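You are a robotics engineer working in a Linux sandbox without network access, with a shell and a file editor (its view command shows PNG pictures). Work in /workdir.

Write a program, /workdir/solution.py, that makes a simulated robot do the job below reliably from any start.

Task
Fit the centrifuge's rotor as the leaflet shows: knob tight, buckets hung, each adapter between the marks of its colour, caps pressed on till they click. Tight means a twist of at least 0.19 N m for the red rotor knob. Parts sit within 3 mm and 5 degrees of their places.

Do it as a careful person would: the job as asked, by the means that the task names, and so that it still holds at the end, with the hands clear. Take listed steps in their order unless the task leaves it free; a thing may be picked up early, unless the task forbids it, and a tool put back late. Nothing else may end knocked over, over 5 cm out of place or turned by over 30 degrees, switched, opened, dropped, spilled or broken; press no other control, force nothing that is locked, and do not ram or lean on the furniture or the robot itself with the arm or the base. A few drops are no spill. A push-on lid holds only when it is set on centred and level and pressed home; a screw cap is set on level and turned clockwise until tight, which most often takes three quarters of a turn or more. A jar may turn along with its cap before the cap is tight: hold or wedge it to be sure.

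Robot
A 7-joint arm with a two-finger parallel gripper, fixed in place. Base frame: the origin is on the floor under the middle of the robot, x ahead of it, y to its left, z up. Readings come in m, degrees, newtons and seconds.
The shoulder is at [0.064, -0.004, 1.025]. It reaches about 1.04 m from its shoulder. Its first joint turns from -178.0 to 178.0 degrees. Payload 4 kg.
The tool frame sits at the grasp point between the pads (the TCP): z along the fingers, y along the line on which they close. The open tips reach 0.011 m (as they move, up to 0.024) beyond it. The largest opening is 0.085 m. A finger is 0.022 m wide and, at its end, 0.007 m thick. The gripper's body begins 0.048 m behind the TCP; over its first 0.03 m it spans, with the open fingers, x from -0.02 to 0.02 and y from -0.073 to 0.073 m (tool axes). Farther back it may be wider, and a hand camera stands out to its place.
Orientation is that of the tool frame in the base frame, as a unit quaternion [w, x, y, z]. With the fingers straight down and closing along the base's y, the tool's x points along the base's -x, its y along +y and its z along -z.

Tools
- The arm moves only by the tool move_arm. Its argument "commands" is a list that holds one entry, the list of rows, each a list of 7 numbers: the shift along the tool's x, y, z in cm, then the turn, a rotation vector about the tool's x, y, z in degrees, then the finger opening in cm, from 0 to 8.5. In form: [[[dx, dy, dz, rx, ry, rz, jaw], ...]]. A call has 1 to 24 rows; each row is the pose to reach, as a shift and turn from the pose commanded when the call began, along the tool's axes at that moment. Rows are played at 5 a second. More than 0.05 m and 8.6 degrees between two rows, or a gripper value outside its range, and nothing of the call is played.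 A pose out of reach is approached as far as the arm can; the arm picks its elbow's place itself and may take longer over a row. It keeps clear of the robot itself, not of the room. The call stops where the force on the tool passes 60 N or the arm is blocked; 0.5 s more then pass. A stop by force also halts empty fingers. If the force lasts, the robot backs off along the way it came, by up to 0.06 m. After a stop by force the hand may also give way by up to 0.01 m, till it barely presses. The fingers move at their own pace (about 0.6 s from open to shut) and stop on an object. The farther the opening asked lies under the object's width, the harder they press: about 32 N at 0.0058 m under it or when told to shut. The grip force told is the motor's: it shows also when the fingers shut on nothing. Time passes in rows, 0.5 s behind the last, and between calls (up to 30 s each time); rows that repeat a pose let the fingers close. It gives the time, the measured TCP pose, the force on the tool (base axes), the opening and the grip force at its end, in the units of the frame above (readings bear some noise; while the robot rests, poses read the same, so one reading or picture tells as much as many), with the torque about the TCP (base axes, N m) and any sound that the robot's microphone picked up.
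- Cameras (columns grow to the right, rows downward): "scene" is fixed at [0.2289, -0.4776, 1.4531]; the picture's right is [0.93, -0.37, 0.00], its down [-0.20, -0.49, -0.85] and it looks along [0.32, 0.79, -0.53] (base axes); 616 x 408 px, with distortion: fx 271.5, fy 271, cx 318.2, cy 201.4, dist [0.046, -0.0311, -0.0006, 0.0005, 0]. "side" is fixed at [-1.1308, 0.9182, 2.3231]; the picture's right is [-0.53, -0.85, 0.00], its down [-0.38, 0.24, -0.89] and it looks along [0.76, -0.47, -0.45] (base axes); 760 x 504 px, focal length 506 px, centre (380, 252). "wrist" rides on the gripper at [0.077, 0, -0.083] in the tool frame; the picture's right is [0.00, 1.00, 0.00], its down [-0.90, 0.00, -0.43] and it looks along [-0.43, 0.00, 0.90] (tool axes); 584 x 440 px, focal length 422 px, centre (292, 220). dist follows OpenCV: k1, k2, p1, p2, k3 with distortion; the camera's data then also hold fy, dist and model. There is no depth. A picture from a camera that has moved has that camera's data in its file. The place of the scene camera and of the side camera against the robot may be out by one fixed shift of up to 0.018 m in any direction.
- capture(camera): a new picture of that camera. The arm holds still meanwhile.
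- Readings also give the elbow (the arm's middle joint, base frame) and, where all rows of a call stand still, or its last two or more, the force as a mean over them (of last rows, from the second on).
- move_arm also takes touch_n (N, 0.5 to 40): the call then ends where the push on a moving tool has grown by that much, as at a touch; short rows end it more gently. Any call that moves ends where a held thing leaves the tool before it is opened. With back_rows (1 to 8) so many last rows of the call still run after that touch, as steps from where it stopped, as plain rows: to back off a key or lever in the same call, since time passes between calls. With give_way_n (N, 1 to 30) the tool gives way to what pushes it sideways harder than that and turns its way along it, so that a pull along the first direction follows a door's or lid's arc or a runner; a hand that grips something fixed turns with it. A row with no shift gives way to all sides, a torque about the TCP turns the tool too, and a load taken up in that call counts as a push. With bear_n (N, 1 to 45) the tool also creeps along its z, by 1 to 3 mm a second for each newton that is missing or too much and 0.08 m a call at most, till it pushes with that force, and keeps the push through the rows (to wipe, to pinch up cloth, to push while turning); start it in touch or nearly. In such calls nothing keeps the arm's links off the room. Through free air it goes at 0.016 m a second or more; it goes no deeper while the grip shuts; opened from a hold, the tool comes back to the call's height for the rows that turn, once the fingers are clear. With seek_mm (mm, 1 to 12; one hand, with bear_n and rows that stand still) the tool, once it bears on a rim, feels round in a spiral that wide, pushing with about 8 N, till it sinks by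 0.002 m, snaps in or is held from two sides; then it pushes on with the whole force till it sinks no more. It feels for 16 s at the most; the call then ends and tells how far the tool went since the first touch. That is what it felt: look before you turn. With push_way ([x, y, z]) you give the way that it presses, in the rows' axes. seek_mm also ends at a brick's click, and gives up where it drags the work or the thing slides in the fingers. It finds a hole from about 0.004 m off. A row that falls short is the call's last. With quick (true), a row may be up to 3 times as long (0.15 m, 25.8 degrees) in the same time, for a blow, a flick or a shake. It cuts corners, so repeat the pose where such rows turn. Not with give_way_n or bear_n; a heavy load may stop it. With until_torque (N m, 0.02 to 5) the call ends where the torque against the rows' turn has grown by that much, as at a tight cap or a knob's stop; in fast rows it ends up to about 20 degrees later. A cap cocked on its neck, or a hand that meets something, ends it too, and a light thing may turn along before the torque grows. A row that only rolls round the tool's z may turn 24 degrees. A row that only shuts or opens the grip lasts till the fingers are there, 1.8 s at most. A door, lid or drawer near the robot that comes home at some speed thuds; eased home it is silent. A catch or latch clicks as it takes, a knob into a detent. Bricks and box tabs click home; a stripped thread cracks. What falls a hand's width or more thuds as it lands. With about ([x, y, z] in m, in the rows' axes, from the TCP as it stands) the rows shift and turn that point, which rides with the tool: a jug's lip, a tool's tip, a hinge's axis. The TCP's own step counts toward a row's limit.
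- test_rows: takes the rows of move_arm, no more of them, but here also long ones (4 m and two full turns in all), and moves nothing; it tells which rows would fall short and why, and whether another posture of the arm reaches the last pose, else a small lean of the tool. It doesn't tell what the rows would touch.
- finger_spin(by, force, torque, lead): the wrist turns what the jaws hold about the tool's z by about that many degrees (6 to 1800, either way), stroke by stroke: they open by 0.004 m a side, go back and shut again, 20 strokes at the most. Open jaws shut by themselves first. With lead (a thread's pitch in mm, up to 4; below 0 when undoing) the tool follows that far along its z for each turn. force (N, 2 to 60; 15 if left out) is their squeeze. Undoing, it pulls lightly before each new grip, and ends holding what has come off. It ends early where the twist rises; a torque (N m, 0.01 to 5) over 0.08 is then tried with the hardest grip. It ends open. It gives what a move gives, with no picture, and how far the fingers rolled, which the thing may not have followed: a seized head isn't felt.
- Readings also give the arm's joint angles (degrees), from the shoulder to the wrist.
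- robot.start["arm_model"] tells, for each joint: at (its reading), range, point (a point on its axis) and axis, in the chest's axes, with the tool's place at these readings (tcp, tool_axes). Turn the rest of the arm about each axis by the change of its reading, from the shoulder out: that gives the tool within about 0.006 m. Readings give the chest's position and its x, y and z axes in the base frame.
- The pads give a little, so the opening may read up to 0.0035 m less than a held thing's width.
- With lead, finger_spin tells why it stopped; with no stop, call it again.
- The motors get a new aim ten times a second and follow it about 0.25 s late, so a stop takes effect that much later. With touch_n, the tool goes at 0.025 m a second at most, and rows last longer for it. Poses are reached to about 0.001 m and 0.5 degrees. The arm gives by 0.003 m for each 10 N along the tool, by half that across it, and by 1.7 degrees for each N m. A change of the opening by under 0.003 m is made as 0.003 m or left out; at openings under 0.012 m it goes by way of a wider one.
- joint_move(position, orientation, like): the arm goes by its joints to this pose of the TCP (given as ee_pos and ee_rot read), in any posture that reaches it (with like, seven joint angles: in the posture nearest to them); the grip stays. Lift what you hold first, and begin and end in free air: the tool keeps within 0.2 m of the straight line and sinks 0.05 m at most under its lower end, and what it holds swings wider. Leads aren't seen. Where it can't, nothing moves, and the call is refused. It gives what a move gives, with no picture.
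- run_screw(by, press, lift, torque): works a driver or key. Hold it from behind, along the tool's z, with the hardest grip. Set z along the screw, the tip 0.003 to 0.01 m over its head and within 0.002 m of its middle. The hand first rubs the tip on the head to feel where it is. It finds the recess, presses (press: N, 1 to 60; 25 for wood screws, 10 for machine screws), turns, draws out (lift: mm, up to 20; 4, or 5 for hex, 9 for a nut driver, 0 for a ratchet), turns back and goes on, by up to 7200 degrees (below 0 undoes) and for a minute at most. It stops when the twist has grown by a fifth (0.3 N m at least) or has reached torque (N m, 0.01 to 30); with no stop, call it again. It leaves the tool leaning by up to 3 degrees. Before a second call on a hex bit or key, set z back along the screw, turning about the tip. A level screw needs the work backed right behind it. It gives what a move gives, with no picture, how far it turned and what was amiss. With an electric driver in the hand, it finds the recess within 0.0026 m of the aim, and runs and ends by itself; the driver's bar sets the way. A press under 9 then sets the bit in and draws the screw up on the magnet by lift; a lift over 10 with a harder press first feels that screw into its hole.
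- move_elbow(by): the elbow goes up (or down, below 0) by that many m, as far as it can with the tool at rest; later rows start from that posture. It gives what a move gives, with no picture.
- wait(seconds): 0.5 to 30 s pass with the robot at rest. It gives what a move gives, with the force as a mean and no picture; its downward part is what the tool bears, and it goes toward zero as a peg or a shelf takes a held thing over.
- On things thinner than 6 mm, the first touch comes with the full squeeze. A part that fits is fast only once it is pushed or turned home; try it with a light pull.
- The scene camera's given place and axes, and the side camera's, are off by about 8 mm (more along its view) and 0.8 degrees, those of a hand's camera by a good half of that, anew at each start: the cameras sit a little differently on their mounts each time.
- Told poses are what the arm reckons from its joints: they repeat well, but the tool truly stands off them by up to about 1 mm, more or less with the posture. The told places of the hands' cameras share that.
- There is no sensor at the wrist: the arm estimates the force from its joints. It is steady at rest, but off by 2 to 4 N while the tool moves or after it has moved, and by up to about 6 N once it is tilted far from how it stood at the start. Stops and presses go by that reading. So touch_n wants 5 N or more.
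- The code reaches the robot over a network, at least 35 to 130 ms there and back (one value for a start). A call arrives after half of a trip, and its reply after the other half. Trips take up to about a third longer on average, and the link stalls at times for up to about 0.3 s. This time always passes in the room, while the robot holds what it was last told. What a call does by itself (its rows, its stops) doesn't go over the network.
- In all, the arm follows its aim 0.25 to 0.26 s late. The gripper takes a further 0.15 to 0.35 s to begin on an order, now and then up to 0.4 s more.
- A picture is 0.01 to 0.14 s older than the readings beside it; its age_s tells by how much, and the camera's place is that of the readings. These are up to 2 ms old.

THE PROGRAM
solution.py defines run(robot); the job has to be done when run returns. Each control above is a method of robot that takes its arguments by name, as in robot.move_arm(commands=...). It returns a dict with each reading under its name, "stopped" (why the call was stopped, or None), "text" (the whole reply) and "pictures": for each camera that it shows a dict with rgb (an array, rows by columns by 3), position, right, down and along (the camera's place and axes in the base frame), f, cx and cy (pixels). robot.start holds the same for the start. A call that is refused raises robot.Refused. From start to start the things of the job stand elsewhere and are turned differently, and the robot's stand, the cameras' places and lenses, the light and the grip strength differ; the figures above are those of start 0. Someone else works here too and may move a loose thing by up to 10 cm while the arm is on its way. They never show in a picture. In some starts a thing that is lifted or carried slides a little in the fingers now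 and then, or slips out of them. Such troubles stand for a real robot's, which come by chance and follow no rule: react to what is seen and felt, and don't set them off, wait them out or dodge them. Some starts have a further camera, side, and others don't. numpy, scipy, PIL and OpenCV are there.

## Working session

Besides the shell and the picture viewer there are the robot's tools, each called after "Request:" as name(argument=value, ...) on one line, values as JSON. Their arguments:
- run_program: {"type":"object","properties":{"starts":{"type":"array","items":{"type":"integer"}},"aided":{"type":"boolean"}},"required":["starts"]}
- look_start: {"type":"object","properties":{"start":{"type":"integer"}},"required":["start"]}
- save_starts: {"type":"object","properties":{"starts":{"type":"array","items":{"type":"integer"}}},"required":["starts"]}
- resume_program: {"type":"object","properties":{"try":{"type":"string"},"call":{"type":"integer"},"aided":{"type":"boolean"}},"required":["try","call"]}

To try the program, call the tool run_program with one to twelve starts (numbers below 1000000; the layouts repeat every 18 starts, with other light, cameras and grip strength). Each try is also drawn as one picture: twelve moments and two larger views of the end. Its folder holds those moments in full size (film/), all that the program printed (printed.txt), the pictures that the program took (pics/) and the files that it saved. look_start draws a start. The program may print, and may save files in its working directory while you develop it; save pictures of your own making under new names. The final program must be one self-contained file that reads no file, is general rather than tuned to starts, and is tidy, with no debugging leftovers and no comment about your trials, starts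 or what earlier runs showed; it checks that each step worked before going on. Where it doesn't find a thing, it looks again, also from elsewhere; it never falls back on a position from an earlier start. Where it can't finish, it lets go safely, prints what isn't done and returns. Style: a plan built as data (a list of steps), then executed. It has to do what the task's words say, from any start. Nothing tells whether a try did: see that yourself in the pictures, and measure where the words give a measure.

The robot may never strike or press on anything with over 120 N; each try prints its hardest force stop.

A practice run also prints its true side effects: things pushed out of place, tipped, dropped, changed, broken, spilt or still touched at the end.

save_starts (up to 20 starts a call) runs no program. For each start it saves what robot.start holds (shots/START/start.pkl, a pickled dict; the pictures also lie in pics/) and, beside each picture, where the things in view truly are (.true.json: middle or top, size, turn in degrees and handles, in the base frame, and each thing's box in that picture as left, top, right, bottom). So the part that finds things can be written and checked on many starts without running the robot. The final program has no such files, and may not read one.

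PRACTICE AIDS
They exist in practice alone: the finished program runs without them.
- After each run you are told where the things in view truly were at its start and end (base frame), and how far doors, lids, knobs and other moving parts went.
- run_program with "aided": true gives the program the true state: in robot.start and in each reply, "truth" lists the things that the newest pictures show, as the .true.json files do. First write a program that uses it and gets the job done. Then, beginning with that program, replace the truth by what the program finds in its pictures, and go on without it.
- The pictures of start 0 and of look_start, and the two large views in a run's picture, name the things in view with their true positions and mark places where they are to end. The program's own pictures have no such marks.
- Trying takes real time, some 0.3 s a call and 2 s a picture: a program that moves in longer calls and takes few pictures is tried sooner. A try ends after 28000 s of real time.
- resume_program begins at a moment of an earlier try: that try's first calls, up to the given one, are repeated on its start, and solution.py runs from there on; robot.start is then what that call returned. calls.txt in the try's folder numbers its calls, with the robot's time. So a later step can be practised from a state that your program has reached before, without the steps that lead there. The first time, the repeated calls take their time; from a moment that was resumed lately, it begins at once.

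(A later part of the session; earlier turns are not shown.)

```bash
cd /workdir && ls && wc -l src/*.py && cat dev/build.sh && ls dev && ls -d runs/* tries/* 2>/dev/null | tail -20
```

```text
dev
pics
runs
shots
solution.py
src
start0
v
   15 src/00_head.py
  102 src/10_geometry.py
   37 src/20_hand.py
  166 src/25_arm.py
  225 src/30_vision.py
  110 src/40_centrifuge.py
  256 src/50_parts.py
   64 src/60_scene.py
  225 src/70_planner.py
  454 src/80_job.py
   48 src/90_plan.py
 1702 total
#!/bin/bash
cd /workdir; cat src/*.py dev/trace.py "$@" > solution.py; python -m pyflakes solution.py 2>/dev/null | head; python -c "compile(open('solution.py').read(),'s','exec')"; wc -l solution.py
ba.py
ba2.py
base.py
build.sh
dry.py
e1.py
e2.py
e3.py
e4.py
e5.py
e6.py
ed.py
fuzz.py
l2.sh
lay.py
layouts.pkl
lg.sh
lib.py
meas.py
meas2.py
meas3.py
meas4.py
monkey.py
show.py
src_v1
state.py
sum.sh
trace.py
util.py
x0.npy
runs/017_start11
runs/018_start11
runs/018_start17
runs/019_start18
runs/019_start19
runs/019_start20
runs/019_start21
runs/019_start22
runs/019_start23
runs/019_start24
runs/019_start25
runs/019_start26
runs/019_start27
runs/019_start28
runs/019_start30
runs/020_start23
runs/021_start31
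runs/021_start32
runs/021_start33
runs/021_start34
```

```bash
cd /workdir && cat src/00_head.py src/10_geometry.py src/20_hand.py src/25_arm.py
```

```text
"""Fit a swing-out rotor into a centrifuge: rotor, knob, buckets, adapters, caps."""

from collections import Counter
from contextlib import suppress
from copy import copy
from dataclasses import dataclass, replace
from functools import lru_cache
from itertools import combinations_with_replacement, islice, product

import cv2
import numpy as np
from numpy.linalg import inv, norm
from scipy.spatial.transform import Rotation


# ---------------------------------------------------------------- geometry
# A pose is a 4 x 4 matrix. Lengths are in metres, angles in degrees.

UP = np.array([0.0, 0.0, 1.0])


def pose_of(position=(0, 0, 0), axes=np.eye(3)):
    pose = np.eye(4)
    pose[:3, :3], pose[:3, 3] = axes, position
    return pose


def shift(x=0.0, y=0.0, z=0.0):
    return pose_of((x, y, z))


def turn(axis, degrees):
    return pose_of(axes=Rotation.from_euler(axis, degrees, degrees=True).as_matrix())


def raised(pose, height):
    return shift(z=height) @ pose


def carry(pose, points):
    """Points given in the frame `pose`, expressed in its parent frame."""
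    return np.asarray(points) @ pose[:3, :3].T + pose[:3, 3]


def within(pose, points):
    """Points given in the parent frame, expressed in the frame `pose`."""
    return (np.asarray(points) - pose[:3, 3]) @ pose[:3, :3]


def nudged(pose, step):
    """The pose after a shift and a turn (radians) along its own axes."""
    return pose @ pose_of(step[:3], Rotation.from_rotvec(step[3:]).as_matrix())


def between(a, b, share):
    spin = Rotation.from_matrix(a[:3, :3].T @ b[:3, :3]).as_rotvec()
    return nudged(a, share * np.r_[within(a, b[:3, 3]), spin])


def distance(a, b):
    return norm(a[:3, 3] - b[:3, 3])


def angle(a, b):
    return np.degrees(Rotation.from_matrix(a[:3, :3].T @ b[:3, :3]).magnitude())


def heading(vector):
    return np.degrees(np.arctan2(vector[1], vector[0]))


def tilt(pose):
    return np.degrees(np.arccos(np.clip(pose[2, 2], -1, 1)))


def wrapped(degrees, period=360):
    return (degrees + period / 2) % period - period / 2


def circle(radius, height, count=48):
    """Points of a level circle and its anticlockwise direction at each."""
    a = np.arange(count) * 2 * np.pi / count
    outward = np.c_[np.cos(a), np.sin(a), np.zeros(count)]
    return outward * radius + UP * height, np.cross(UP, outward)


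def rectangle(middle, half_x, half_y, count=6, share=0.7):
    """Points on the sides of a level rectangle and its anticlockwise direction at each."""
    outward = np.repeat(circle(1, 0, 4)[0], count, axis=0)
    along = np.cross(UP, outward)
    spread = np.tile(np.linspace(-share, share, count), 4)[:, None]
    return middle + (outward + spread * along) * [half_x, half_y, 0], along


def box_gap(points, low, high):
    """Signed distance of points from a box."""
    d = np.maximum(np.subtract(low, points), points - np.asarray(high))
    return norm(np.maximum(d, 0), axis=-1) + np.minimum(d.max(axis=-1), 0)


def cylinder_gap(points, radius, low, high):
    """Signed distance of points from a cylinder about the z axis."""
    flat = np.stack([np.hypot(points[..., 0], points[..., 1]), points[..., 2]], axis=-1)
    return box_gap(flat, (-radius, low), (radius, high))


def box_corners(low, high):
    return np.array(list(product(*zip(low, high))))


def box_skin(low, high, spacing):
    """Points spread over the faces of a box."""
    ticks = [np.linspace(a, b, int(np.ceil((b - a) / spacing)) + 1) for a, b in zip(low, high)]
    grid = np.stack(np.meshgrid(*ticks), axis=-1).reshape(-1, 3)
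    return grid[box_gap(grid, low, high) > -1e-6]


# ---------------------------------------------------------------- the hand

FULL_OPENING = 0.085
CAMERA_ON_TOOL = shift(0.0769, 0.0002, -0.0826) @ turn("y", -25.5) @ turn("z", 90)


def tip_reach(opening):
    """How far the finger tips stand beyond the TCP at this opening."""
    link = 0.05715
    return 0.024 - link + np.sqrt(link ** 2 - (opening / 2 - 0.0055) ** 2)


def finger_boxes(opening):
    """Pads, finger backs and knuckles as boxes in the tool frame."""
    tip, half = tip_reach(opening), opening / 2
    boxes = []
    for width, inner, outer, back, front in ((0.011, 0.0, 0.007, 0.0375, 0.0),
                                             (0.010, 0.007, 0.0135, 0.040, 0.006),
                                             (0.020, 0.0, 0.030, 0.075, 0.040)):
        for side in (1, -1):
            near, far = sorted((side * (half + inner), side * (half + outer)))
            boxes.append(((-width, near, tip - back), (width, far, tip - front)))
    return boxes


@lru_cache
def hand_skin(opening):
    """Points spread over the fingers, the gripper's body and the cameras on it, in the tool frame."""
    body = (((-0.020, -0.068, -0.103), (0.020, 0.068, -0.050)),
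            ((-0.056, -0.017, -0.120), (-0.033, 0.017, -0.084)),
            ((0.035, -0.021, -0.115), (0.100, 0.021, -0.078)),
            ((0.000, -0.045, -0.170), (0.082, 0.045, -0.135)))
    return np.vstack([box_skin(*box, 0.008) for box in finger_boxes(opening)[:4]]
                     + [box_skin(*box, 0.015) for box in (*finger_boxes(opening)[4:], *body)]
                     + [circle(0.040, z, 20)[0] for z in np.arange(-0.145, -0.1, 0.014)])


# ---------------------------------------------------------------- the arm

WRIST = -0.31 * UP          # in the tool frame
EASY_STRETCH, FULL_STRETCH = 0.715, 0.735


class Setback(Exception):
    """A step went wrong in a way that a fresh look and another attempt may mend."""


class NoWay(Setback):
    """The arm cannot get to a pose."""


class Kinematics:
    """The arm's geometry, from the model that the robot gives."""

    def __init__(self, start):
        model = start["arm_model"]
        chest = pose_of(start["chest position"], np.transpose(start["chest axes"]))
        self.zero, self.limits = np.array(model["at"]), np.array(model["range"])
        self.points, self.axes = carry(chest, model["point"]), np.array(model["axis"]) @ chest[:3, :3].T
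        self.tool = chest @ pose_of(model["tcp"], np.transpose(model["tool_axes"]))
        self.shoulder = self.points[0] * [1, 1, 0]

    def forward(self, joints):
        """The tool's pose, and a point and the direction of each joint's axis."""
        motion, points, axes = np.eye(4), [], []
        spins = Rotation.from_rotvec(self.axes * np.radians(joints - self.zero)[:, None]).as_matrix()
        for point, axis, spin in zip(self.points, self.axes, spins):
            points.append(carry(motion, point))
            axes.append(motion[:3, :3] @ axis)
            motion = motion @ pose_of(point - spin @ point, spin)
        return motion @ self.tool, np.array(points), np.array(axes)

    def bearing(self, point):
        return heading(point - self.shoulder)

    def stretch(self, tool):
        return norm(carry(tool, WRIST) - self.points[1])

    def eased(self, tool):
        """The pose, leaning towards the robot as much as it takes to be within easy reach."""
        pivot = pose_of(tool[:3, 3]) @ turn("z", self.bearing(tool[:3, 3]))
        leaning = (pivot @ turn("y", -lean) @ inv(pivot) @ tool for lean in range(0, 30, 2))
        return next((pose for pose in leaning if self.stretch(pose) < EASY_STRETCH), tool)

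    def posture(self, tool):
        """Elbow-up joint angles that reach this pose with room to spare, or None."""
        bearing = self.bearing(carry(tool, WRIST))
        joints = np.array([bearing, 35, 0, 80, 0, 65, heading(tool[:3, 1]) - bearing + 90])
        used = [0, 1, 3, 4, 5, 6]
        for _ in range(25):
            now, points, axes = self.forward(joints)
            error = np.r_[tool[:3, 3] - now[:3, 3], 0.3 * Rotation.from_matrix(tool[:3, :3] @ now[:3, :3].T).as_rotvec()]
            if norm(error) < 2e-4:
                joints = wrapped(joints)
                inside = np.all((joints > self.limits[:, 0] + 5) & (joints < self.limits[:, 1] - 5))
                return joints if inside and joints[3] > 14 and joints[5] > 12 else None
            jacobian = np.r_[np.cross(axes, now[:3, 3] - points).T, 0.3 * axes.T][:, used]
            step = np.linalg.solve(jacobian.T @ jacobian + 1e-5 * np.eye(6), jacobian.T @ error)
            joints[used] += np.degrees(step) * min(1, 0.4 / abs(step).max())
        return None

    def links(self, joints):
        """Points along the middle of the forearm and the wrist."""
        tool, points, _ = self.forward(joints)
        return np.vstack([np.linspace(points[3], points[5], 12), np.linspace(points[5], carry(tool, -0.17 * UP), 8)])


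class Arm:
    """Moves the tool to poses in the base frame and keeps the latest readings."""

    def __init__(self, robot):
        self.robot, self.reading = robot, robot.start
        self.aim, self.jaw, self.holding = self.pose, min(self.opening, FULL_OPENING), False
        self.heard = ""

    @property
    def pose(self):
        return pose_of(self.reading["ee_pos"], Rotation.from_quat(np.roll(self.reading["ee_rot"], -1)).as_matrix())

    @property
    def opening(self):
        return self.reading["grip_width"]

    @property
    def joints(self):
        return np.array(self.reading["joint angles"])

    @property
    def force(self):
        return np.array(self.reading["force"])

    @property
    def twist(self):
        return self.reading["moment"][2]

    def note(self, reading, aim):
        """Take in a reply; true if the call ran to its end and the tool is on its aim."""
        self.reading = reading
        self.heard += str(reading.get("heard") or "")
        give = 0.004 + 0.001 * norm(self.force)
        arrived = not reading["stopped"] and distance(self.pose, aim) < give and angle(self.pose, aim) < 500 * give
        self.aim = aim if arrived else self.pose
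        if self.holding and (self.opening < 0.01 or "left the tool" in str(reading["stopped"])):
            self.holding = False
            raise Setback("the part slipped out of the fingers")
        return arrived

    def follow(self, poses, **options):
        """Play the poses as rows; false if the arm stopped short."""
        for first in range(0, len(poses), 24):
            batch = poses[first:first + 24]
            steps = [inv(self.aim) @ pose for pose in batch]
            rows = [np.r_[100 * step[:3, 3], Rotation.from_matrix(step[:3, :3]).as_rotvec(degrees=True),
                          100 * self.jaw].tolist() for step in steps]
            if not self.note(self.robot.move_arm(commands=[rows], **options), batch[-1]):
                return False
        return True

    def line(self, goal, speed=0.12, **options):
        """Go straight to a pose; false if the arm stopped short."""
        rows = int(max(distance(self.aim, goal) * 5 / speed, angle(self.aim, goal) / 6)) + 1
        return self.follow([between(self.aim, goal, (row + 1) / rows) for row in range(rows)], **options)

    def feel(self, goal, slack=0.002, force=7):
        """Go gently towards a pose; false if something stops the tool more than `slack` short of it."""
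        for _ in range(3):
            start = self.aim
            if self.line(goal, 0.025, touch_n=force) or distance(self.aim, goal) < slack:
                return True
            if distance(self.aim, start) < 0.002:
                break
        return False

    def swing(self, goal, joints):
        """Go by the joints to a pose, in the given posture; false if the robot refuses."""
        orientation = np.roll(Rotation.from_matrix(goal[:3, :3]).as_quat(), 1)
        try:
            reading = self.robot.joint_move(position=goal[:3, 3].tolist(), orientation=orientation.tolist(),
                                            like=joints.tolist())
        except self.robot.Refused:
            return False
        if not self.note(reading, goal):
            raise Setback("the arm was stopped on its way")
        return True

    def spin(self, degrees, torque, pitch):
        """Screw down what stands between the fingers; true once it resists with this torque."""
        self.reading = self.robot.finger_spin(by=degrees, force=20, torque=torque, lead=pitch)
        self.aim, self.jaw = self.pose, self.opening
        return "torque" in str(self.reading["stopped"])

    def open(self, width):
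        if abs(width - self.jaw) > 0.001:
            self.holding, self.jaw = False, min(width, FULL_OPENING)
            self.follow([self.aim])

    def shut(self):
        self.open(0.0)

    def wait(self, seconds):
        self.note(self.robot.wait(seconds=seconds), self.aim)
```

```bash
cd /workdir && cat src/30_vision.py src/40_centrifuge.py
```

```text
# ---------------------------------------------------------------- pictures and edge fitting

# colour: (weights of red, green and blue that bring it out, hue in degrees, hue tolerance, least saturation)
COLOURS = {
    "red": ((1.0, -0.7, -0.3), 352, 16, 0.45),
    "yellow": ((0.5, 0.5, -1.0), 53, 18, 0.42),
    "green": ((-0.8, 1.0, -0.2), 146, 20, 0.38),
    "blue": ((-1.0, 0.0, 1.0), 217, 16, 0.62),
}
FAINTEST_EDGE = 2.5


@dataclass
class Edge:
    """Points of an edge and its direction at each; `shade` is stronger on the left of it."""
    points: np.ndarray
    along: np.ndarray
    shade: str


class View:
    """One picture of the wrist camera, with the camera's pose corrected by `mount`."""

    def __init__(self, picture, opening, mount):
        self.rgb = cv2.GaussianBlur(np.asarray(picture["rgb"], np.float32), (0, 0), 0.7)
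        axes = np.c_[picture["right"], picture["down"], picture["along"]]
        self.told = pose_of(picture["position"], Rotation.from_matrix(axes).as_matrix())
        self.camera = self.told @ mount
        self.tool = self.told @ inv(CAMERA_ON_TOOL)
        self.focal = picture["f"]
        self.centre = np.array([picture["cx"], picture["cy"]]) - 0.5
        light = self.rgb.mean(axis=2)
        self.shades = {"light": light, "dark": -light, "either": light}
        for colour, (weights, *_) in COLOURS.items():
            self.shades[colour] = self.rgb @ np.float32(weights)
        self.free, self.gap = np.zeros(self.rgb.shape[:2], np.uint8), None
        self.free[4:-4, 4:-4] = 1
        for box in finger_boxes(opening):
            self.cover(carry(self.tool, box_corners(*box)))

    def among(self, gap):
        """A copy that knows what hides what; `gap` gives the distance of points from the things around."""
        other = copy(self)
        other.free, other.gap = self.free.copy(), gap
        return other

    @property
    def eye(self):
        return self.camera[:3, 3]

    def project(self, points):
        local = within(self.camera, points)
        return local[..., :2] / np.maximum(local[..., 2:], 0.01) * self.focal + self.centre

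    def on_level(self, pixels, height):
        """Where the rays through these pixels meet a level plane."""
        flat = (np.asarray(pixels) - self.centre) / self.focal
        rays = np.concatenate([flat, np.ones_like(flat[..., :1])], axis=-1) @ self.camera[:3, :3].T
        return self.eye + rays * (height - self.eye[2]) / np.minimum(rays[..., 2:], -0.05)

    def cover(self, points, margin=2):
        """Leave out the part of the picture that a convex body hides."""
        hull = cv2.convexHull(np.round(self.project(points)).astype(np.int32))
        cv2.fillConvexPoly(self.free, hull, 0)
        cv2.polylines(self.free, [hull], True, 0, 2 * margin)

    def shows(self, points):
        shown = sample(self.free, self.project(points), cv2.INTER_NEAREST) > 0
        if self.gap and points.ndim == 2:
            shown &= in_sight(points, self.eye, self.gap)
        return shown

    def mask(self, colour):
        _, hue, tolerance, saturation = COLOURS[colour]
        h, s, v = cv2.split(cv2.cvtColor(self.rgb, cv2.COLOR_RGB2HSV))
        return ((abs(wrapped(h - hue)) < tolerance) & (s > saturation) & (s * v > 12)).astype(np.uint8)


def in_sight(points, eye, gap):
    """Which points have nothing between them and the eye."""
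    rays = (eye - points) / norm(eye - points, axis=1, keepdims=True)
    lengths = np.geomspace(0.032, norm(eye - points[0]) + 0.03, 48) - 0.03
    return gap(points + rays * lengths[:, None, None]).min(axis=0) > 0


def sample(image, pixels, method=cv2.INTER_LINEAR):
    grid = np.float32(pixels).reshape(-1, pixels.shape[-2], 2)
    return cv2.remap(image, grid, None, method).reshape(pixels.shape[:-1])


def match_edges(view, pose, edges, reach):
    """Seek the edges of a body at `pose` within `reach` pixels.

    For each edge point in view this gives the point, the pixels that it moves across its edge
    per metre along the base axes, and how far off the edge was seen (NaN if it was not).
    """
    steps = np.arange(-reach - 0.75, reach + 0.8, 0.25)
    rows = [np.zeros((0, 7))]
    for edge in edges:
        points = carry(pose, edge.points)
        shown = view.shows(points) if len(points) else []
        if not np.any(shown):
            continue
        points, along = points[shown], edge.along[shown] @ pose[:3, :3].T
        pixels = view.project(points)
        motion = (view.project(points[:, None] + 1e-5 * np.eye(3)) - pixels[:, None]) / 1e-5
        across = np.einsum("ni,nij->nj", along, motion)[:, ::-1] * [-1, 1]
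        across /= norm(across, axis=1, keepdims=True) + 1e-12
        profile = sample(view.shades[edge.shade], pixels[:, None] + across[:, None] * steps[:, None])
        drop = profile[:, :-4] - profile[:, 4:]
        if edge.shade == "either":
            drop = abs(drop)
        each, best = np.arange(len(points)), drop[:, 1:-1].argmax(axis=1) + 1
        before, peak, after = (drop[each, best + k] for k in (-1, 0, 1))
        offset = steps[best + 2] + 0.125 * (before - after) / np.minimum(before - 2 * peak + after, -1e-6)
        offset[(peak < FAINTEST_EDGE) | (peak < before) | (peak < after)] = np.nan
        rows.append(np.c_[points, np.einsum("nij,nj->ni", motion, across), offset])
    rows = np.vstack(rows)
    return rows[:, :3], rows[:, 3:6], rows[:, 6]


def sensitivity(pose, points, gain):
    """Pixels of edge motion for each of the six ways of nudging `pose`."""
    return np.c_[gain @ pose[:3, :3], np.cross(points - pose[:3, 3], gain) @ pose[:3, :3]]


def robust_step(jacobian, offsets, so_far, spread, scale):
    """Least squares step that ignores stray edges and keeps the unknowns within about `spread`."""
    seen = np.isfinite(offsets)
    jacobian, offsets = jacobian[seen] * spread, offsets[seen]
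    step, weights = np.zeros(len(spread)), np.ones(len(offsets))
    for _ in range(6):
        weighted = jacobian.T * weights
        step = np.linalg.solve(weighted @ jacobian + np.eye(len(spread)), weighted @ offsets - so_far / spread)
        weights = 1 / (1 + ((offsets - jacobian @ step) / scale) ** 2)
    return step * spread


def leeway(millimetres, degrees):
    """How far a pose may be off, along and about its own three axes."""
    return np.r_[np.broadcast_to(millimetres, 3) / 1000, np.radians(np.broadcast_to(degrees, 3))] + 1e-7


def agreement(views, outline, pose):
    """The share of a body's edges that the views show where `pose` puts them."""
    shares = []
    for view in views:
        edges = outline(view, pose)
        offsets = match_edges(view, pose, edges, 2)[2]
        shares.append((np.sum(abs(offsets) < 1), max(len(offsets), 0.45 * sum(len(e.points) for e in edges))))
    return np.divide(*np.sum(shares, axis=0))


def evidence(views, outline, pose):
    """By how many the edge points that speak for a pose outnumber those that speak against it."""
    offsets = np.concatenate([match_edges(view, pose, outline(view, pose), 2)[2] for view in views])
    return np.sum(2 / (1 + np.nan_to_num(offsets, nan=3) ** 2) - 1)


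def fit_pose(views, outline, guess, spread, pivot=None, reaches=(6, 4, 2, 1.5)):
    """Fit the edges given by `outline(view, pose)` to the views; gives the pose and its agreement.

    `spread` is the leeway along and about the axes of `pivot`, by default the body's own frame.
    """
    pivot = guess if pivot is None else pivot
    total, pose = np.zeros(6), guess
    for reach in reaches:
        matches = [match_edges(view, pose, outline(view, pose), reach) for view in views]
        points, gain, offsets = (np.concatenate(column) for column in zip(*matches))
        total += robust_step(sensitivity(nudged(pivot, total), points, gain), offsets, total, spread, reach / 4)
        pose = nudged(pivot, total) @ inv(pivot) @ guess
    return pose, agreement(views, outline, pose)


def fit_mount(views, outline, guess):
    """From views of one fixed body, find how the camera truly sits on the hand, and the body's pose."""
    spread = np.concatenate([leeway(5, 0.6), leeway(20, (0, 0, 5))] + [leeway(0.3, 0.04)] * len(views))
    total = np.zeros(len(spread))
    for reach in (14, 10, 7, 4, 2.5, 1.5, 1.5):
        pose, blocks, offsets = nudged(guess, total[6:12]), [], []
        for index, view in enumerate(views):
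            own = slice(12 + 6 * index, 18 + 6 * index)
            view.camera = nudged(view.told, total[:6] + total[own])
            points, gain, offset = match_edges(view, pose, outline(view, pose), reach)
            block = np.zeros((len(points), len(spread)))
            block[:, :6] = block[:, own] = -sensitivity(view.camera, points, gain)
            block[:, 6:12] = sensitivity(pose, points, gain)
            blocks.append(block)
            offsets.append(offset)
        total += robust_step(np.vstack(blocks), np.concatenate(offsets), total, spread, reach / 4)
    return nudged(np.eye(4), total[:6]), nudged(guess, total[6:12])


def plan_view(view, image, middle, half, cell):
    """The image redrawn from above on the level of `middle`; also where it is valid, and each cell's place."""
    ticks = np.arange(-half, half + cell / 2, cell)
    places = middle + np.stack([*np.meshgrid(ticks, ticks), np.zeros((len(ticks),) * 2)], axis=-1)
    pixels = view.project(places)
    return sample(image, pixels), np.float32(sample(view.free, pixels, cv2.INTER_NEAREST)), places


def stencil_mean(image, valid, stencil):
    """Mean of the image over a stencil laid around each cell; NaN where most of the stencil is out of view."""
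    total, count = (cv2.filter2D(layer, -1, np.float32(stencil / stencil.sum()), borderType=cv2.BORDER_CONSTANT)
                    for layer in (image * valid, valid))
    return np.where(count > 0.5, total / np.maximum(count, 0.5), np.nan)


def ring_mean(image, valid, inner, outer):
    ticks = np.arange(-int(outer), int(outer) + 1)
    radius = np.hypot(*np.meshgrid(ticks, ticks))
    return stencil_mean(image, valid, (radius >= inner) & (radius <= outer))


def peaks(score, places, least, apart, most):
    """The places of the highest scores, no two of them nearer than `apart`."""
    score = np.nan_to_num(score, nan=-np.inf)
    for _ in range(most):
        best = np.unravel_index(score.argmax(), score.shape)
        if score[best] < least:
            return
        yield places[best]
        score[norm(places - places[best], axis=-1) < apart] = -np.inf


# ---------------------------------------------------------------- the centrifuge
# Its frame lies on the bench under the spindle, with x towards the lid's hinge.

HOUSING_HALF, HOUSING_TOP = 0.135, 0.150
BOWL_RADIUS, BOWL_FLOOR = 0.120, 0.035
CONE_RADIUS, SHOULDER, KEY_TOP, STUD_TOP = 0.032, 0.092, 0.1045, 0.134
LID_OPEN, LID_LOW = 115, 10
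LID_BOX = ((-0.020, -0.137, 0.0), (0.005, 0.137, 0.275))
HANDLE_BAR, HANDLE_HALVES = np.array([-0.010, 0.0, 0.300]), np.array([0.008, 0.05, 0.010])
LEAFLET_LENGTH, LEAFLET_HALF, LEAFLET_SLOPE, EASEL_DEPTH = 0.297, 0.21, 60, 0.195
BENCH_HEIGHTS = np.arange(0.62, 0.87, 0.02)


def lid_pose(degrees):
    """The frame of the lid when it is open this far, with z from the hinge to the handle."""
    return shift(0.137, 0, 0.169) @ turn("y", degrees - 90)


def centrifuge_gap(points, lid):
    """Distance of points, given in its frame, from the centrifuge, its two anchors and its lid."""
    mirrored = np.stack([points[..., 0], abs(points[..., 1]), points[..., 2]], axis=-1)
    block = box_gap(points, (-HOUSING_HALF, -HOUSING_HALF, -1), (HOUSING_HALF, HOUSING_HALF, HOUSING_TOP))
    on_lid = within(lid_pose(lid), points)
    return np.min([np.maximum(block, -cylinder_gap(points, BOWL_RADIUS, BOWL_FLOOR, 1)),
                   cylinder_gap(points, CONE_RADIUS, 0, 0.05), cylinder_gap(points, 0.02, 0, SHOULDER),
                   box_gap(mirrored, (0.084, 0, -1), (0.118, 0.167, 0.03)),
                   box_gap(on_lid, *LID_BOX), box_gap(on_lid - HANDLE_BAR, -HANDLE_HALVES, HANDLE_HALVES)], axis=0)


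def leaflet_gap(points):
    """Distance of points, given in its frame, from the leaflet on its easel."""
    return np.maximum(box_gap(points, (0, -LEAFLET_HALF, -1), (EASEL_DEPTH, LEAFLET_HALF, 0.9 * LEAFLET_LENGTH)),
                      within(turn("y", -LEAFLET_SLOPE), points)[..., 2]) - 0.003


def housing_outline(view, pose):
    """The foot of the cone and those top edges of the housing that stand against the bench."""
    points, along = rectangle(UP * (HOUSING_TOP - 0.0022), HOUSING_HALF, HOUSING_HALF, 16)
    outward = np.cross(along, UP)
    keep = (outward @ within(pose, view.eye) < HOUSING_HALF - 0.01) & (outward[:, 0] < 0.5)
    return [Edge(*circle(CONE_RADIUS, BOWL_FLOOR), "dark"), Edge(points[keep], along[keep], "light")]


def spindle_outline(view, pose):
    """The housing together with the spindle's key and the tip of its stud."""
    return housing_outline(view, pose) + [Edge(*rectangle(UP * KEY_TOP, 0.006, 0.009), "light"),
                                          Edge(*circle(0.003, STUD_TOP, 16), "light")]


def find_centrifuge(views):
    """Find the black cone in its bowl, the white square around it and the side with the blue lid."""
    rim = rectangle(UP * HOUSING_TOP, HOUSING_HALF - 0.008, HOUSING_HALF - 0.008, 12)[0]
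    around = rectangle(UP * HOUSING_TOP, HOUSING_HALF + 0.008, HOUSING_HALF + 0.008, 12)[0]
    best, best_share = None, 0.55
    for view in views:
        light, level = view.shades["light"], BENCH_HEIGHTS.mean() + BOWL_FLOOR
        flat, valid, places = plan_view(view, light, view.on_level(view.centre, level), 0.2, 0.004)
        darkness = 1 - ring_mean(flat, valid, 0, 8) / (ring_mean(flat, valid, 10, 16) + 1)

        def contrast(pose):
            inside, outside = (sample(light, view.project(carry(pose, ring))) for ring in (rim, around))
            return np.sum(np.minimum(inside - outside, 60) * view.shows(carry(pose, around)))

        for place in peaks(darkness, places, 0.35, 0.06, 3):
            guesses = [pose_of(view.on_level(view.project(place), bench + BOWL_FLOOR) - UP * BOWL_FLOOR)
                       @ turn("z", yaw) for bench in BENCH_HEIGHTS for yaw in range(0, 90, 3)]
            guess = max(guesses, key=contrast)
            guess = max((guess @ turn("z", yaw) for yaw in (0, 90, 180, 270)), key=lambda g: lid_blue(views, g))
            pose, share = fit_pose([view], housing_outline, guess, leeway(20, (0, 0, 5)), reaches=(10, 7, 4, 2))
            pose, share = fit_pose([view], housing_outline, pose, leeway(5, 1))
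            if share > best_share:
                best, best_share = pose_of(pose[:3, 3]) @ turn("z", heading(pose[:3, 0])), share
    return best


def lid_blue(views, pose):
    """How much of the place where the lid would stand looks blue."""
    points = carry(pose @ lid_pose(LID_OPEN), [(-0.02, y, z) for y in np.linspace(-0.1, 0.1, 9) for z in (0.02, 0.04, 0.06)])
    count = 0
    for view in views:
        blue, light = (sample(view.shades[shade], view.project(points)) for shade in ("blue", "light"))
        count += np.sum((blue > 0.4 * light) & view.shows(points))
    return count



def leaflet_border(margin):
    """Points round the leaflet and the way along them; its frame lies in the middle of its lower edge."""
    face = shift(z=0.003) @ turn("y", -LEAFLET_SLOPE) @ shift(LEAFLET_LENGTH / 2)
    points, along = rectangle(np.zeros(3), LEAFLET_LENGTH / 2 + margin, LEAFLET_HALF + margin, 14, 0.95)
    return carry(face, points), along @ face[:3, :3].T


def find_leaflet(view, centrifuge):
    """The pose of the white sheet that stands behind the parts, or None."""
    paper, rings = view.rgb.min(axis=2), np.array([leaflet_border(margin)[0] for margin in (-0.008, 0.006)])
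    places = carry(centrifuge, list(product(np.arange(0.1, 0.45, 0.006), np.arange(0.15, 0.6, 0.008), [0])))
    best, best_score = None, 2.5
    for yaw in range(-40, 41, 2):
        axes = (centrifuge @ turn("z", yaw))[:3, :3]
        points = (rings @ axes.T)[:, None] + places[:, None]
        inside, outside = sample(paper, view.project(points))
        scores = np.sum(np.clip(inside / (outside + 5) - 1, -0.3, 0.3) * view.shows(points).all(axis=0), axis=1)
        if scores.max() > best_score:
            best, best_score = pose_of(places[scores.argmax()], axes), scores.max()
    LOG("   leaflet", best_score)
    if best is None:
        return None
    return fit_pose([view], lambda *_: [Edge(*leaflet_border(0), "light")], best, leeway((8, 8, 0), (0, 0, 2)))[0]
```

```bash
cd /workdir && cat src/50_parts.py src/60_scene.py
```

```text
# ---------------------------------------------------------------- the parts
# A part's frame lies in the middle of its foot, with z along its axis.

@dataclass(frozen=True)
class Shape:
    colour: str
    profile: tuple      # (radius, height) of the circles that bound it
    mouth: tuple        # (radius, height) of its opening
    tips_at: float      # the height down to which the finger tips take it

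    @property
    def radius(self):
        return max(radius for radius, _ in self.profile)

    @property
    def height(self):
        return self.profile[-1][1]


ADAPTER_PROFILE = ((0.0169, 0.0), (0.0184, 0.0015), (0.0184, 0.086))
SHAPES = {
    "rotor": Shape(None, ((0.018, 0.0), (0.018, 0.030)), (0.0046, 0.030), 0.018),
    "knob": Shape("red", ((0.008, 0.0), (0.0159, 0.007), (0.0159, 0.020)), (0.00415, 0.020), 0.004),
    "bucket": Shape(None, ((0.020, 0.0), (0.022, 0.002), (0.022, 0.076)), (0.0192, 0.0742), 0.061),
    "blue adapter": Shape("blue", ADAPTER_PROFILE, (0.0145, 0.0855), 0.074),
    "yellow adapter": Shape("yellow", ADAPTER_PROFILE, (0.0085, 0.0855), 0.074),
    "cap": Shape("green", ((0.0254, 0.0), (0.0255, 0.024), (0.0235, 0.026)), (0.0225, 0.0), 0.004),
}
FLANGE_RADIUS, FLANGE_TOP = 0.025, 0.069
PIN_RADIUS, PIN_HEIGHT, PIN_END = 0.003, 0.052, 0.031
ARM_INNER, ARM_OUTER, ARM_END, ARM_TOP = 0.0235, 0.0315, 0.075, 0.016
NOTCH_RADIUS, NOTCH_FLOOR = 0.062, 0.007
MARK_MIDDLE, MARK_HALVES = (0.0435, 0.0275), (0.00955, 0.00355)
LEAST_AGREEMENT = {"rotor": 0.7, "knob": 0.72, "bucket": 0.5, "blue adapter": 0.7, "yellow adapter": 0.7, "cap": 0.6}
SEAT_COLOURS = ("yellow", "blue", "yellow", "blue")


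def silhouette(view, pose, profile, shade, count=64):
    """The outer contour of a convex round body as this view shows it."""
    points = np.vstack([circle(radius, height, 60)[0] for radius, height in profile])
    pixels = view.project(carry(pose, points))
    hull = cv2.convexHull(np.float32(pixels), clockwise=True, returnPoints=False).ravel()
    hull = np.r_[hull, hull[0]]
    length = np.r_[0, np.cumsum(norm(np.diff(pixels[hull], axis=0), axis=1))]
    here, ahead = (np.stack([np.interp((np.arange(count) + lead) / count * length[-1], length, column)
                             for column in points[hull].T], axis=1) for lead in (0, 0.1))
    return Edge(here, (ahead - here) / (norm(ahead - here, axis=1, keepdims=True) + 1e-12), shade)


def mark_poses():
    """Colour and pose, in the rotor's frame, of the eight marks."""
    return [(colour, turn("z", 90 * seat) @ shift(MARK_MIDDLE[0], side * MARK_MIDDLE[1], ARM_TOP))
            for seat, colour in enumerate(SEAT_COLOURS) for side in (1, -1)]


@lru_cache
def rotor_edges():
    points, along = rectangle(np.zeros(3), *MARK_HALVES, 4)
    edges = [Edge(*circle(*SHAPES["rotor"].mouth, 24), "dark")]
    for shade in ("yellow", "blue"):
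        marks = [mark for colour, mark in mark_poses() if colour == shade]
        edges.append(Edge(np.vstack([carry(mark, points) for mark in marks]),
                          np.vstack([along @ mark[:3, :3].T for mark in marks]), shade))
    return edges


def outline_of(kind):
    """The function that lists the edges which a part of this kind shows."""
    shape = SHAPES[kind]

    def outline(view, pose):
        if kind == "rotor":
            return rotor_edges()
        radius, height = shape.mouth
        side = 1 if height > 0 else -1
        eye = within(pose, view.eye) - UP * height
        edges = [silhouette(view, pose, shape.profile, shape.colour or "either", 64 if shape.colour else 40)]
        if kind == "bucket" and eye[2] > 0.88 * norm(eye):
            edges = [Edge(*circle(FLANGE_RADIUS, FLANGE_TOP - 0.001), "light")]
        if side * eye[2] > 0.4 * norm(eye):
            points, along = circle(radius, height, 24 if shape.colour else 64)
            edges.append(Edge(points, -side * along, shape.colour or "light"))
        return edges

    return outline


@dataclass(eq=False)
class Part:
    kind: str
    pose: np.ndarray
    sure: bool = True       # false until a part that has turned up somewhere new was looked at closely

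    @property
    def middle(self):
        return carry(self.pose, UP * SHAPES[self.kind].height / 2)

    @property
    def skin(self):
        return carry(self.pose, skin_of(self.kind))

    def gap(self, points):
        """Distance of points from this part."""
        shape, local = SHAPES[self.kind], within(self.pose, points)
        gaps = [cylinder_gap(local, shape.radius, 0, shape.height)]
        if self.kind == "rotor":
            folded = np.concatenate([np.sort(abs(local[..., :2])), local[..., 2:]], axis=-1)
            gaps += [box_gap(folded, (ARM_INNER, -1, 0), (ARM_OUTER, ARM_END, ARM_TOP)),
                     box_gap(folded, (-1, -1, 0), (ARM_OUTER, ARM_OUTER, ARM_TOP))]
        elif self.kind == "bucket":
            gaps += [cylinder_gap(local, FLANGE_RADIUS, FLANGE_TOP - 0.0025, FLANGE_TOP),
                     cylinder_gap((local - UP * PIN_HEIGHT)[..., [0, 2, 1]], PIN_RADIUS, -PIN_END, PIN_END)]
        return np.min(gaps, axis=0)


@lru_cache
def skin_of(kind):
    """Points spread over a part's surface."""
    shape = SHAPES[kind]
    points = [circle(shape.radius, height, 20)[0] for height in np.linspace(0, shape.height, 6)]
    if kind == "rotor":
        arm = box_skin((-ARM_END, ARM_INNER, 0), (ARM_END, ARM_OUTER, ARM_TOP), 0.016)
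        points += [carry(turn("z", 90 * seat), arm) for seat in range(4)]
    elif kind == "bucket":
        points += [circle(FLANGE_RADIUS, FLANGE_TOP, 20)[0], [(0, y, PIN_HEIGHT) for y in (PIN_END, -PIN_END)]]
    return np.vstack(points)


def resting(kind, stance):
    """The part's pose over the point of a level surface that lies under its middle."""
    pose = turn("y", {"upright": 0, "lying": 90, "inverted": 180}[stance]) @ shift(z=-SHAPES[kind].height / 2)
    return raised(pose, -carry(pose, skin_of(kind))[:, 2].min())


def settle(views, kind, guess):
    """Fit a part that rests on a level surface; gives its pose and the agreement."""
    middle = Part(kind, guess).middle
    can_turn = kind == "rotor" or abs(guess[2, 2]) < 0.9
    pose, share = fit_pose(views, outline_of(kind), guess, leeway((4, 4, 0.8), (0, 0, 6 * can_turn)), pose_of(middle))
    pose = raised(pose, (guess - pose)[2, 3])
    if kind == "bucket":
        turned, contrast = (pose, 0) if can_turn else pin_direction(views, pose)
        return (turned, share) if contrast > 0.33 else (pose, share - 0.15)
    return pose, share


def pin_direction(views, pose):
    """Turn a bucket's pose about its axis onto its bright pins; also gives how clearly they show."""
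    yaws = np.arange(0.0, 360.0, 1.0)
    strips = [[(x, y, PIN_HEIGHT) for x in xs for y in (0.024, 0.026, 0.028, 0.030)]
              for xs in ((-0.002, 0, 0.002), (-0.006, -0.005, -0.004), (0.004, 0.005, 0.006))]
    local = np.einsum("aij,snj->sani", Rotation.from_euler("z", yaws[:, None], degrees=True).as_matrix(), strips)
    total, count = np.zeros(len(yaws)), np.zeros(len(yaws))
    for view in views:
        eye, points = within(pose, view.eye), carry(pose, local)
        shown = view.shows(points)
        for radius, height in ((FLANGE_RADIUS, FLANGE_TOP - 0.002), SHAPES["bucket"].profile[-1]):
            crossing = local + (eye - local) * (height - PIN_HEIGHT) / (eye[2] - PIN_HEIGHT)
            shown &= norm(crossing[..., :2], axis=-1) > radius + 0.001
        pin, left, right = sample(view.shades["light"], view.project(points))
        total += np.sum((np.tanh((pin - left) / 25) + np.tanh((pin - right) / 25)) / 2 * shown.all(axis=0), axis=1)
        count += np.sum(shown.all(axis=0), axis=1)
    score = total.reshape(2, -1).sum(axis=0) / (count.reshape(2, -1).sum(axis=0) + 3)
    near = score.argmax() + np.arange(-10, 11)
    weights = np.maximum(score[near % 180] - 0.6 * score.max(), 1e-9)
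    return pose @ turn("z", wrapped(np.average(near, weights=weights), 180)), score.max()


def colour_guesses(view, kind, level):
    """Poses in which a coloured part on this level would best fill the largest patch of its colour."""
    shape = SHAPES[kind]
    mask = view.mask(shape.colour) & view.free
    scale = view.focal / (view.eye[2] - level)
    stances = [resting(kind, "upright"), resting(kind, "inverted")]
    stances += [turn("z", yaw) @ resting(kind, "lying") for yaw in range(0, 360, 10)]
    _, labels, stats, _ = cv2.connectedComponentsWithStats(mask)
    area = stats[labels, cv2.CC_STAT_AREA] / (scale ** 2 * 2 * shape.radius * shape.height)
    mask[(area < 0.2) | (area > 12)] = 0
    signed = np.float32(view.free) * (2.0 * np.float32(mask) - 1)
    thickness = cv2.distanceTransform(cv2.morphologyEx(mask, cv2.MORPH_CLOSE, np.ones((9, 9))), cv2.DIST_L2, 5)
    half = int(scale * (shape.height + 2 * shape.radius))
    for _ in range(6):
        _, thickest, _, seed = cv2.minMaxLoc(thickness)
        if thickest < 0.005 * scale:
            return
        around = cv2.getRectSubPix(signed, (2 * half + 1,) * 2, seed)
        guesses = []
        for stance in stances:
            middle = Part(kind, stance).middle
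            pose = pose_of(view.on_level(seed, level + middle[2]) - middle) @ stance
            hull = cv2.convexHull(np.int32(np.round(view.project(Part(kind, pose).skin) - seed + half)))
            stencil = cv2.fillConvexPoly(np.zeros_like(around), hull, 1.0)
            _, overlap, _, best = cv2.minMaxLoc(cv2.filter2D(around, -1, stencil, borderType=cv2.BORDER_CONSTANT))
            place = view.on_level(np.add(seed, best) - half, level + middle[2]) - middle
            guesses.append((overlap, pose_of(place) @ stance))
        guesses = guesses[:2] + sorted(guesses[2:], key=lambda guess: -guess[0])[:3]
        yield [pose for _, pose in guesses]
        filled = view.project(Part(kind, max(guesses, key=lambda guess: guess[0])[1]).skin)
        cv2.fillConvexPoly(thickness, cv2.convexHull(np.int32(filled)), 0)
        cv2.circle(thickness, seed, int(thickest) + 2, 0, -1)


def rotor_guesses(view, level):
    """Poses in which the rotor's marks would fall on patches of their colours."""
    masks = {colour: view.mask(colour) & view.free for colour in ("yellow", "blue")}
    scale = view.focal / (view.eye[2] - level)
    guesses = []
    for colour, mask in masks.items():
        for contour in cv2.findContours(mask, cv2.RETR_EXTERNAL, cv2.CHAIN_APPROX_NONE)[0]:
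            if not 30e-6 < cv2.contourArea(contour) / scale ** 2 < 250e-6:
                continue
            patch = view.on_level(contour[:, 0], level + ARM_TOP)
            yaw = heading(np.linalg.svd(patch - patch.mean(axis=0))[2][0])
            guesses += [pose_of(patch.mean(axis=0)) @ turn("z", yaw + off) @ inv(mark)
                        for own, mark in mark_poses()[:4] if own == colour for off in (0, 180, -5, 5, 175, 185)]

    def hits(pose):
        return sum(sample(masks[colour], view.project((pose @ mark)[None, :3, 3]))[0] for colour, mark in mark_poses())

    yield [pose for pose in sorted(guesses, key=hits)[-3:] if hits(pose) >= 4]


def bucket_guesses(view, level):
    """Places where a standing bucket's bright ring shows, then those where a lying one's bright side does."""
    top, rest = SHAPES["bucket"].mouth[1], resting("bucket", "lying")
    reach, white = min(0.3, view.eye[2] - level - top), view.rgb.min(axis=2)
    light, valid, places = plan_view(view, white, view.on_level(view.centre, level + top), reach, 0.001)
    ring, inside, outside = (ring_mean(light, valid, *radii) for radii in ((19.5, 22), (15, 18), (28, 32)))
    for place in peaks(1 - np.maximum(inside, outside) / (ring + 10), places, 0.25, 0.04, 6):
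        yield [pose_of(place - UP * top)]
    light, valid, places = plan_view(view, white, view.on_level(view.centre, level + FLANGE_RADIUS), reach, 0.002)
    millimetres, yaws, scores = np.arange(-52, 53, 2), range(0, 180, 10), []
    for yaw in yaws:
        spots = (millimetres + 1j * millimetres[:, None]) * np.exp(-1j * np.radians(yaw))
        beyond = np.maximum(abs(spots.real) - 38, abs(spots.imag) - 21)
        inside = stencil_mean(light, valid, abs(beyond + 6) < 4)
        outside = [stencil_mean(light, valid, (abs(beyond - 5) < 4) & (side * spots.imag > 0)) for side in (1, -1)]
        scores.append(np.nan_to_num(1 - np.maximum(*outside) / (inside + 1)))
    for place in peaks(np.max(scores, axis=0) * (view.gap(places) > 0.015), places, 0.2, 0.05, 5):
        yaw = yaws[np.array(scores)[:, np.all(places == place, axis=-1)].argmax()]
        yield [pose_of(place - UP * FLANGE_RADIUS) @ turn("z", yaw + flip) @ rest for flip in (0, 180)]


def find_parts(view, kind, level):
    """Parts of one kind that rest on this level, in plain view."""
    if SHAPES[kind].colour:
        groups = colour_guesses(view, kind, level)
    else:
        groups = (rotor_guesses if kind == "rotor" else bucket_guesses)(view, level)
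    for guesses in groups:
        fits = [settle([view], kind, guess) for guess in guesses]
        if fits:
            pose, share = max(fits, key=lambda fit: evidence([view], outline_of(kind), fit[0]) + 3 * fit[0][2, 2])
            yield Part(kind, pose, sure=False), share


# ---------------------------------------------------------------- what stands where

ROOMY, TIGHT = 0.012, 0.002


class Scene:
    """The centrifuge, the leaflet, the parts fitted so far and the loose parts."""

    def __init__(self, centrifuge, kinds):
        self.centrifuge, self.bench = centrifuge, centrifuge[2, 3]
        self.lid, self.leaflet = LID_OPEN, None
        self.wanted = Counter(kinds)
        self.loose, self.fitted = [], {}
        self.clear_spots = []       # places of the bench where parts can be put down
        self.phantoms = []          # places where something only looked like a part

    def missing(self):
        return self.wanted - Counter(part.kind for part in self.loose)

    def edgewards(self, part):
        """How much nearer than the spindle a part is to the bench's front edge."""
        return max(0.0, -within(self.centrifuge, part.middle)[0])

    def gap(self, points, ignore=None):
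        """Room around points. Room towards the bench and the fitted parts, which are well known, counts more."""
        gaps = [centrifuge_gap(within(self.centrifuge, points), self.lid), 5 * (points[..., 2] - self.bench - 0.001)]
        if self.leaflet is not None:
            gaps.append(leaflet_gap(within(self.leaflet, points)))
        low, high = points.reshape(-1, 3).min(axis=0), points.reshape(-1, 3).max(axis=0)
        for parts, worth in ((self.loose, 1), (self.fitted.values(), 4)):
            gaps += [worth * part.gap(points) for part in parts
                     if part is not ignore and box_gap(part.middle, low, high) < 0.1]
        return np.min(gaps, axis=0)

    def sight(self, view, part=None):
        """The view, knowing what may hide this part."""
        return view.among(lambda points: self.gap(points, part))

    def notice(self, view):
        """Bring the loose parts up to date with a picture: confirm, strike off, then search for the rest."""
        seen, hidden = [], []
        for part in self.loose:
            sight = self.sight(view, part)
            shown = sight.shows(part.skin).mean()
            pose, share = settle([sight], part.kind, part.pose) if shown > 0.5 else (None, 0)
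            if share > LEAST_AGREEMENT[part.kind] - 0.1:
                part.pose = pose if shown > 0.7 else part.pose
                seen.append(part)
            elif shown < 0.7:
                hidden.append(part)
        self.loose = seen
        for kind in self.missing() if view.eye[2] > self.bench + 0.15 and view.camera[2, 2] < -0.7 else ():
            sight = self.sight(view)
            for part in seen:
                if part.kind == kind:
                    sight.cover(part.skin)
            for part, share in sorted(find_parts(sight, kind, self.bench), key=lambda find: -find[1]):
                if (share > LEAST_AGREEMENT[kind] and sight.shows(part.skin).mean() > 0.7
                        and all(norm(part.middle - phantom) > 0.025 for phantom in self.phantoms)):
                    self.loose.append(part)
        self.loose += [part for part in hidden if self.missing()[part.kind]
                       and all(norm(part.middle - other.middle) > 0.03 for other in self.loose)]
```

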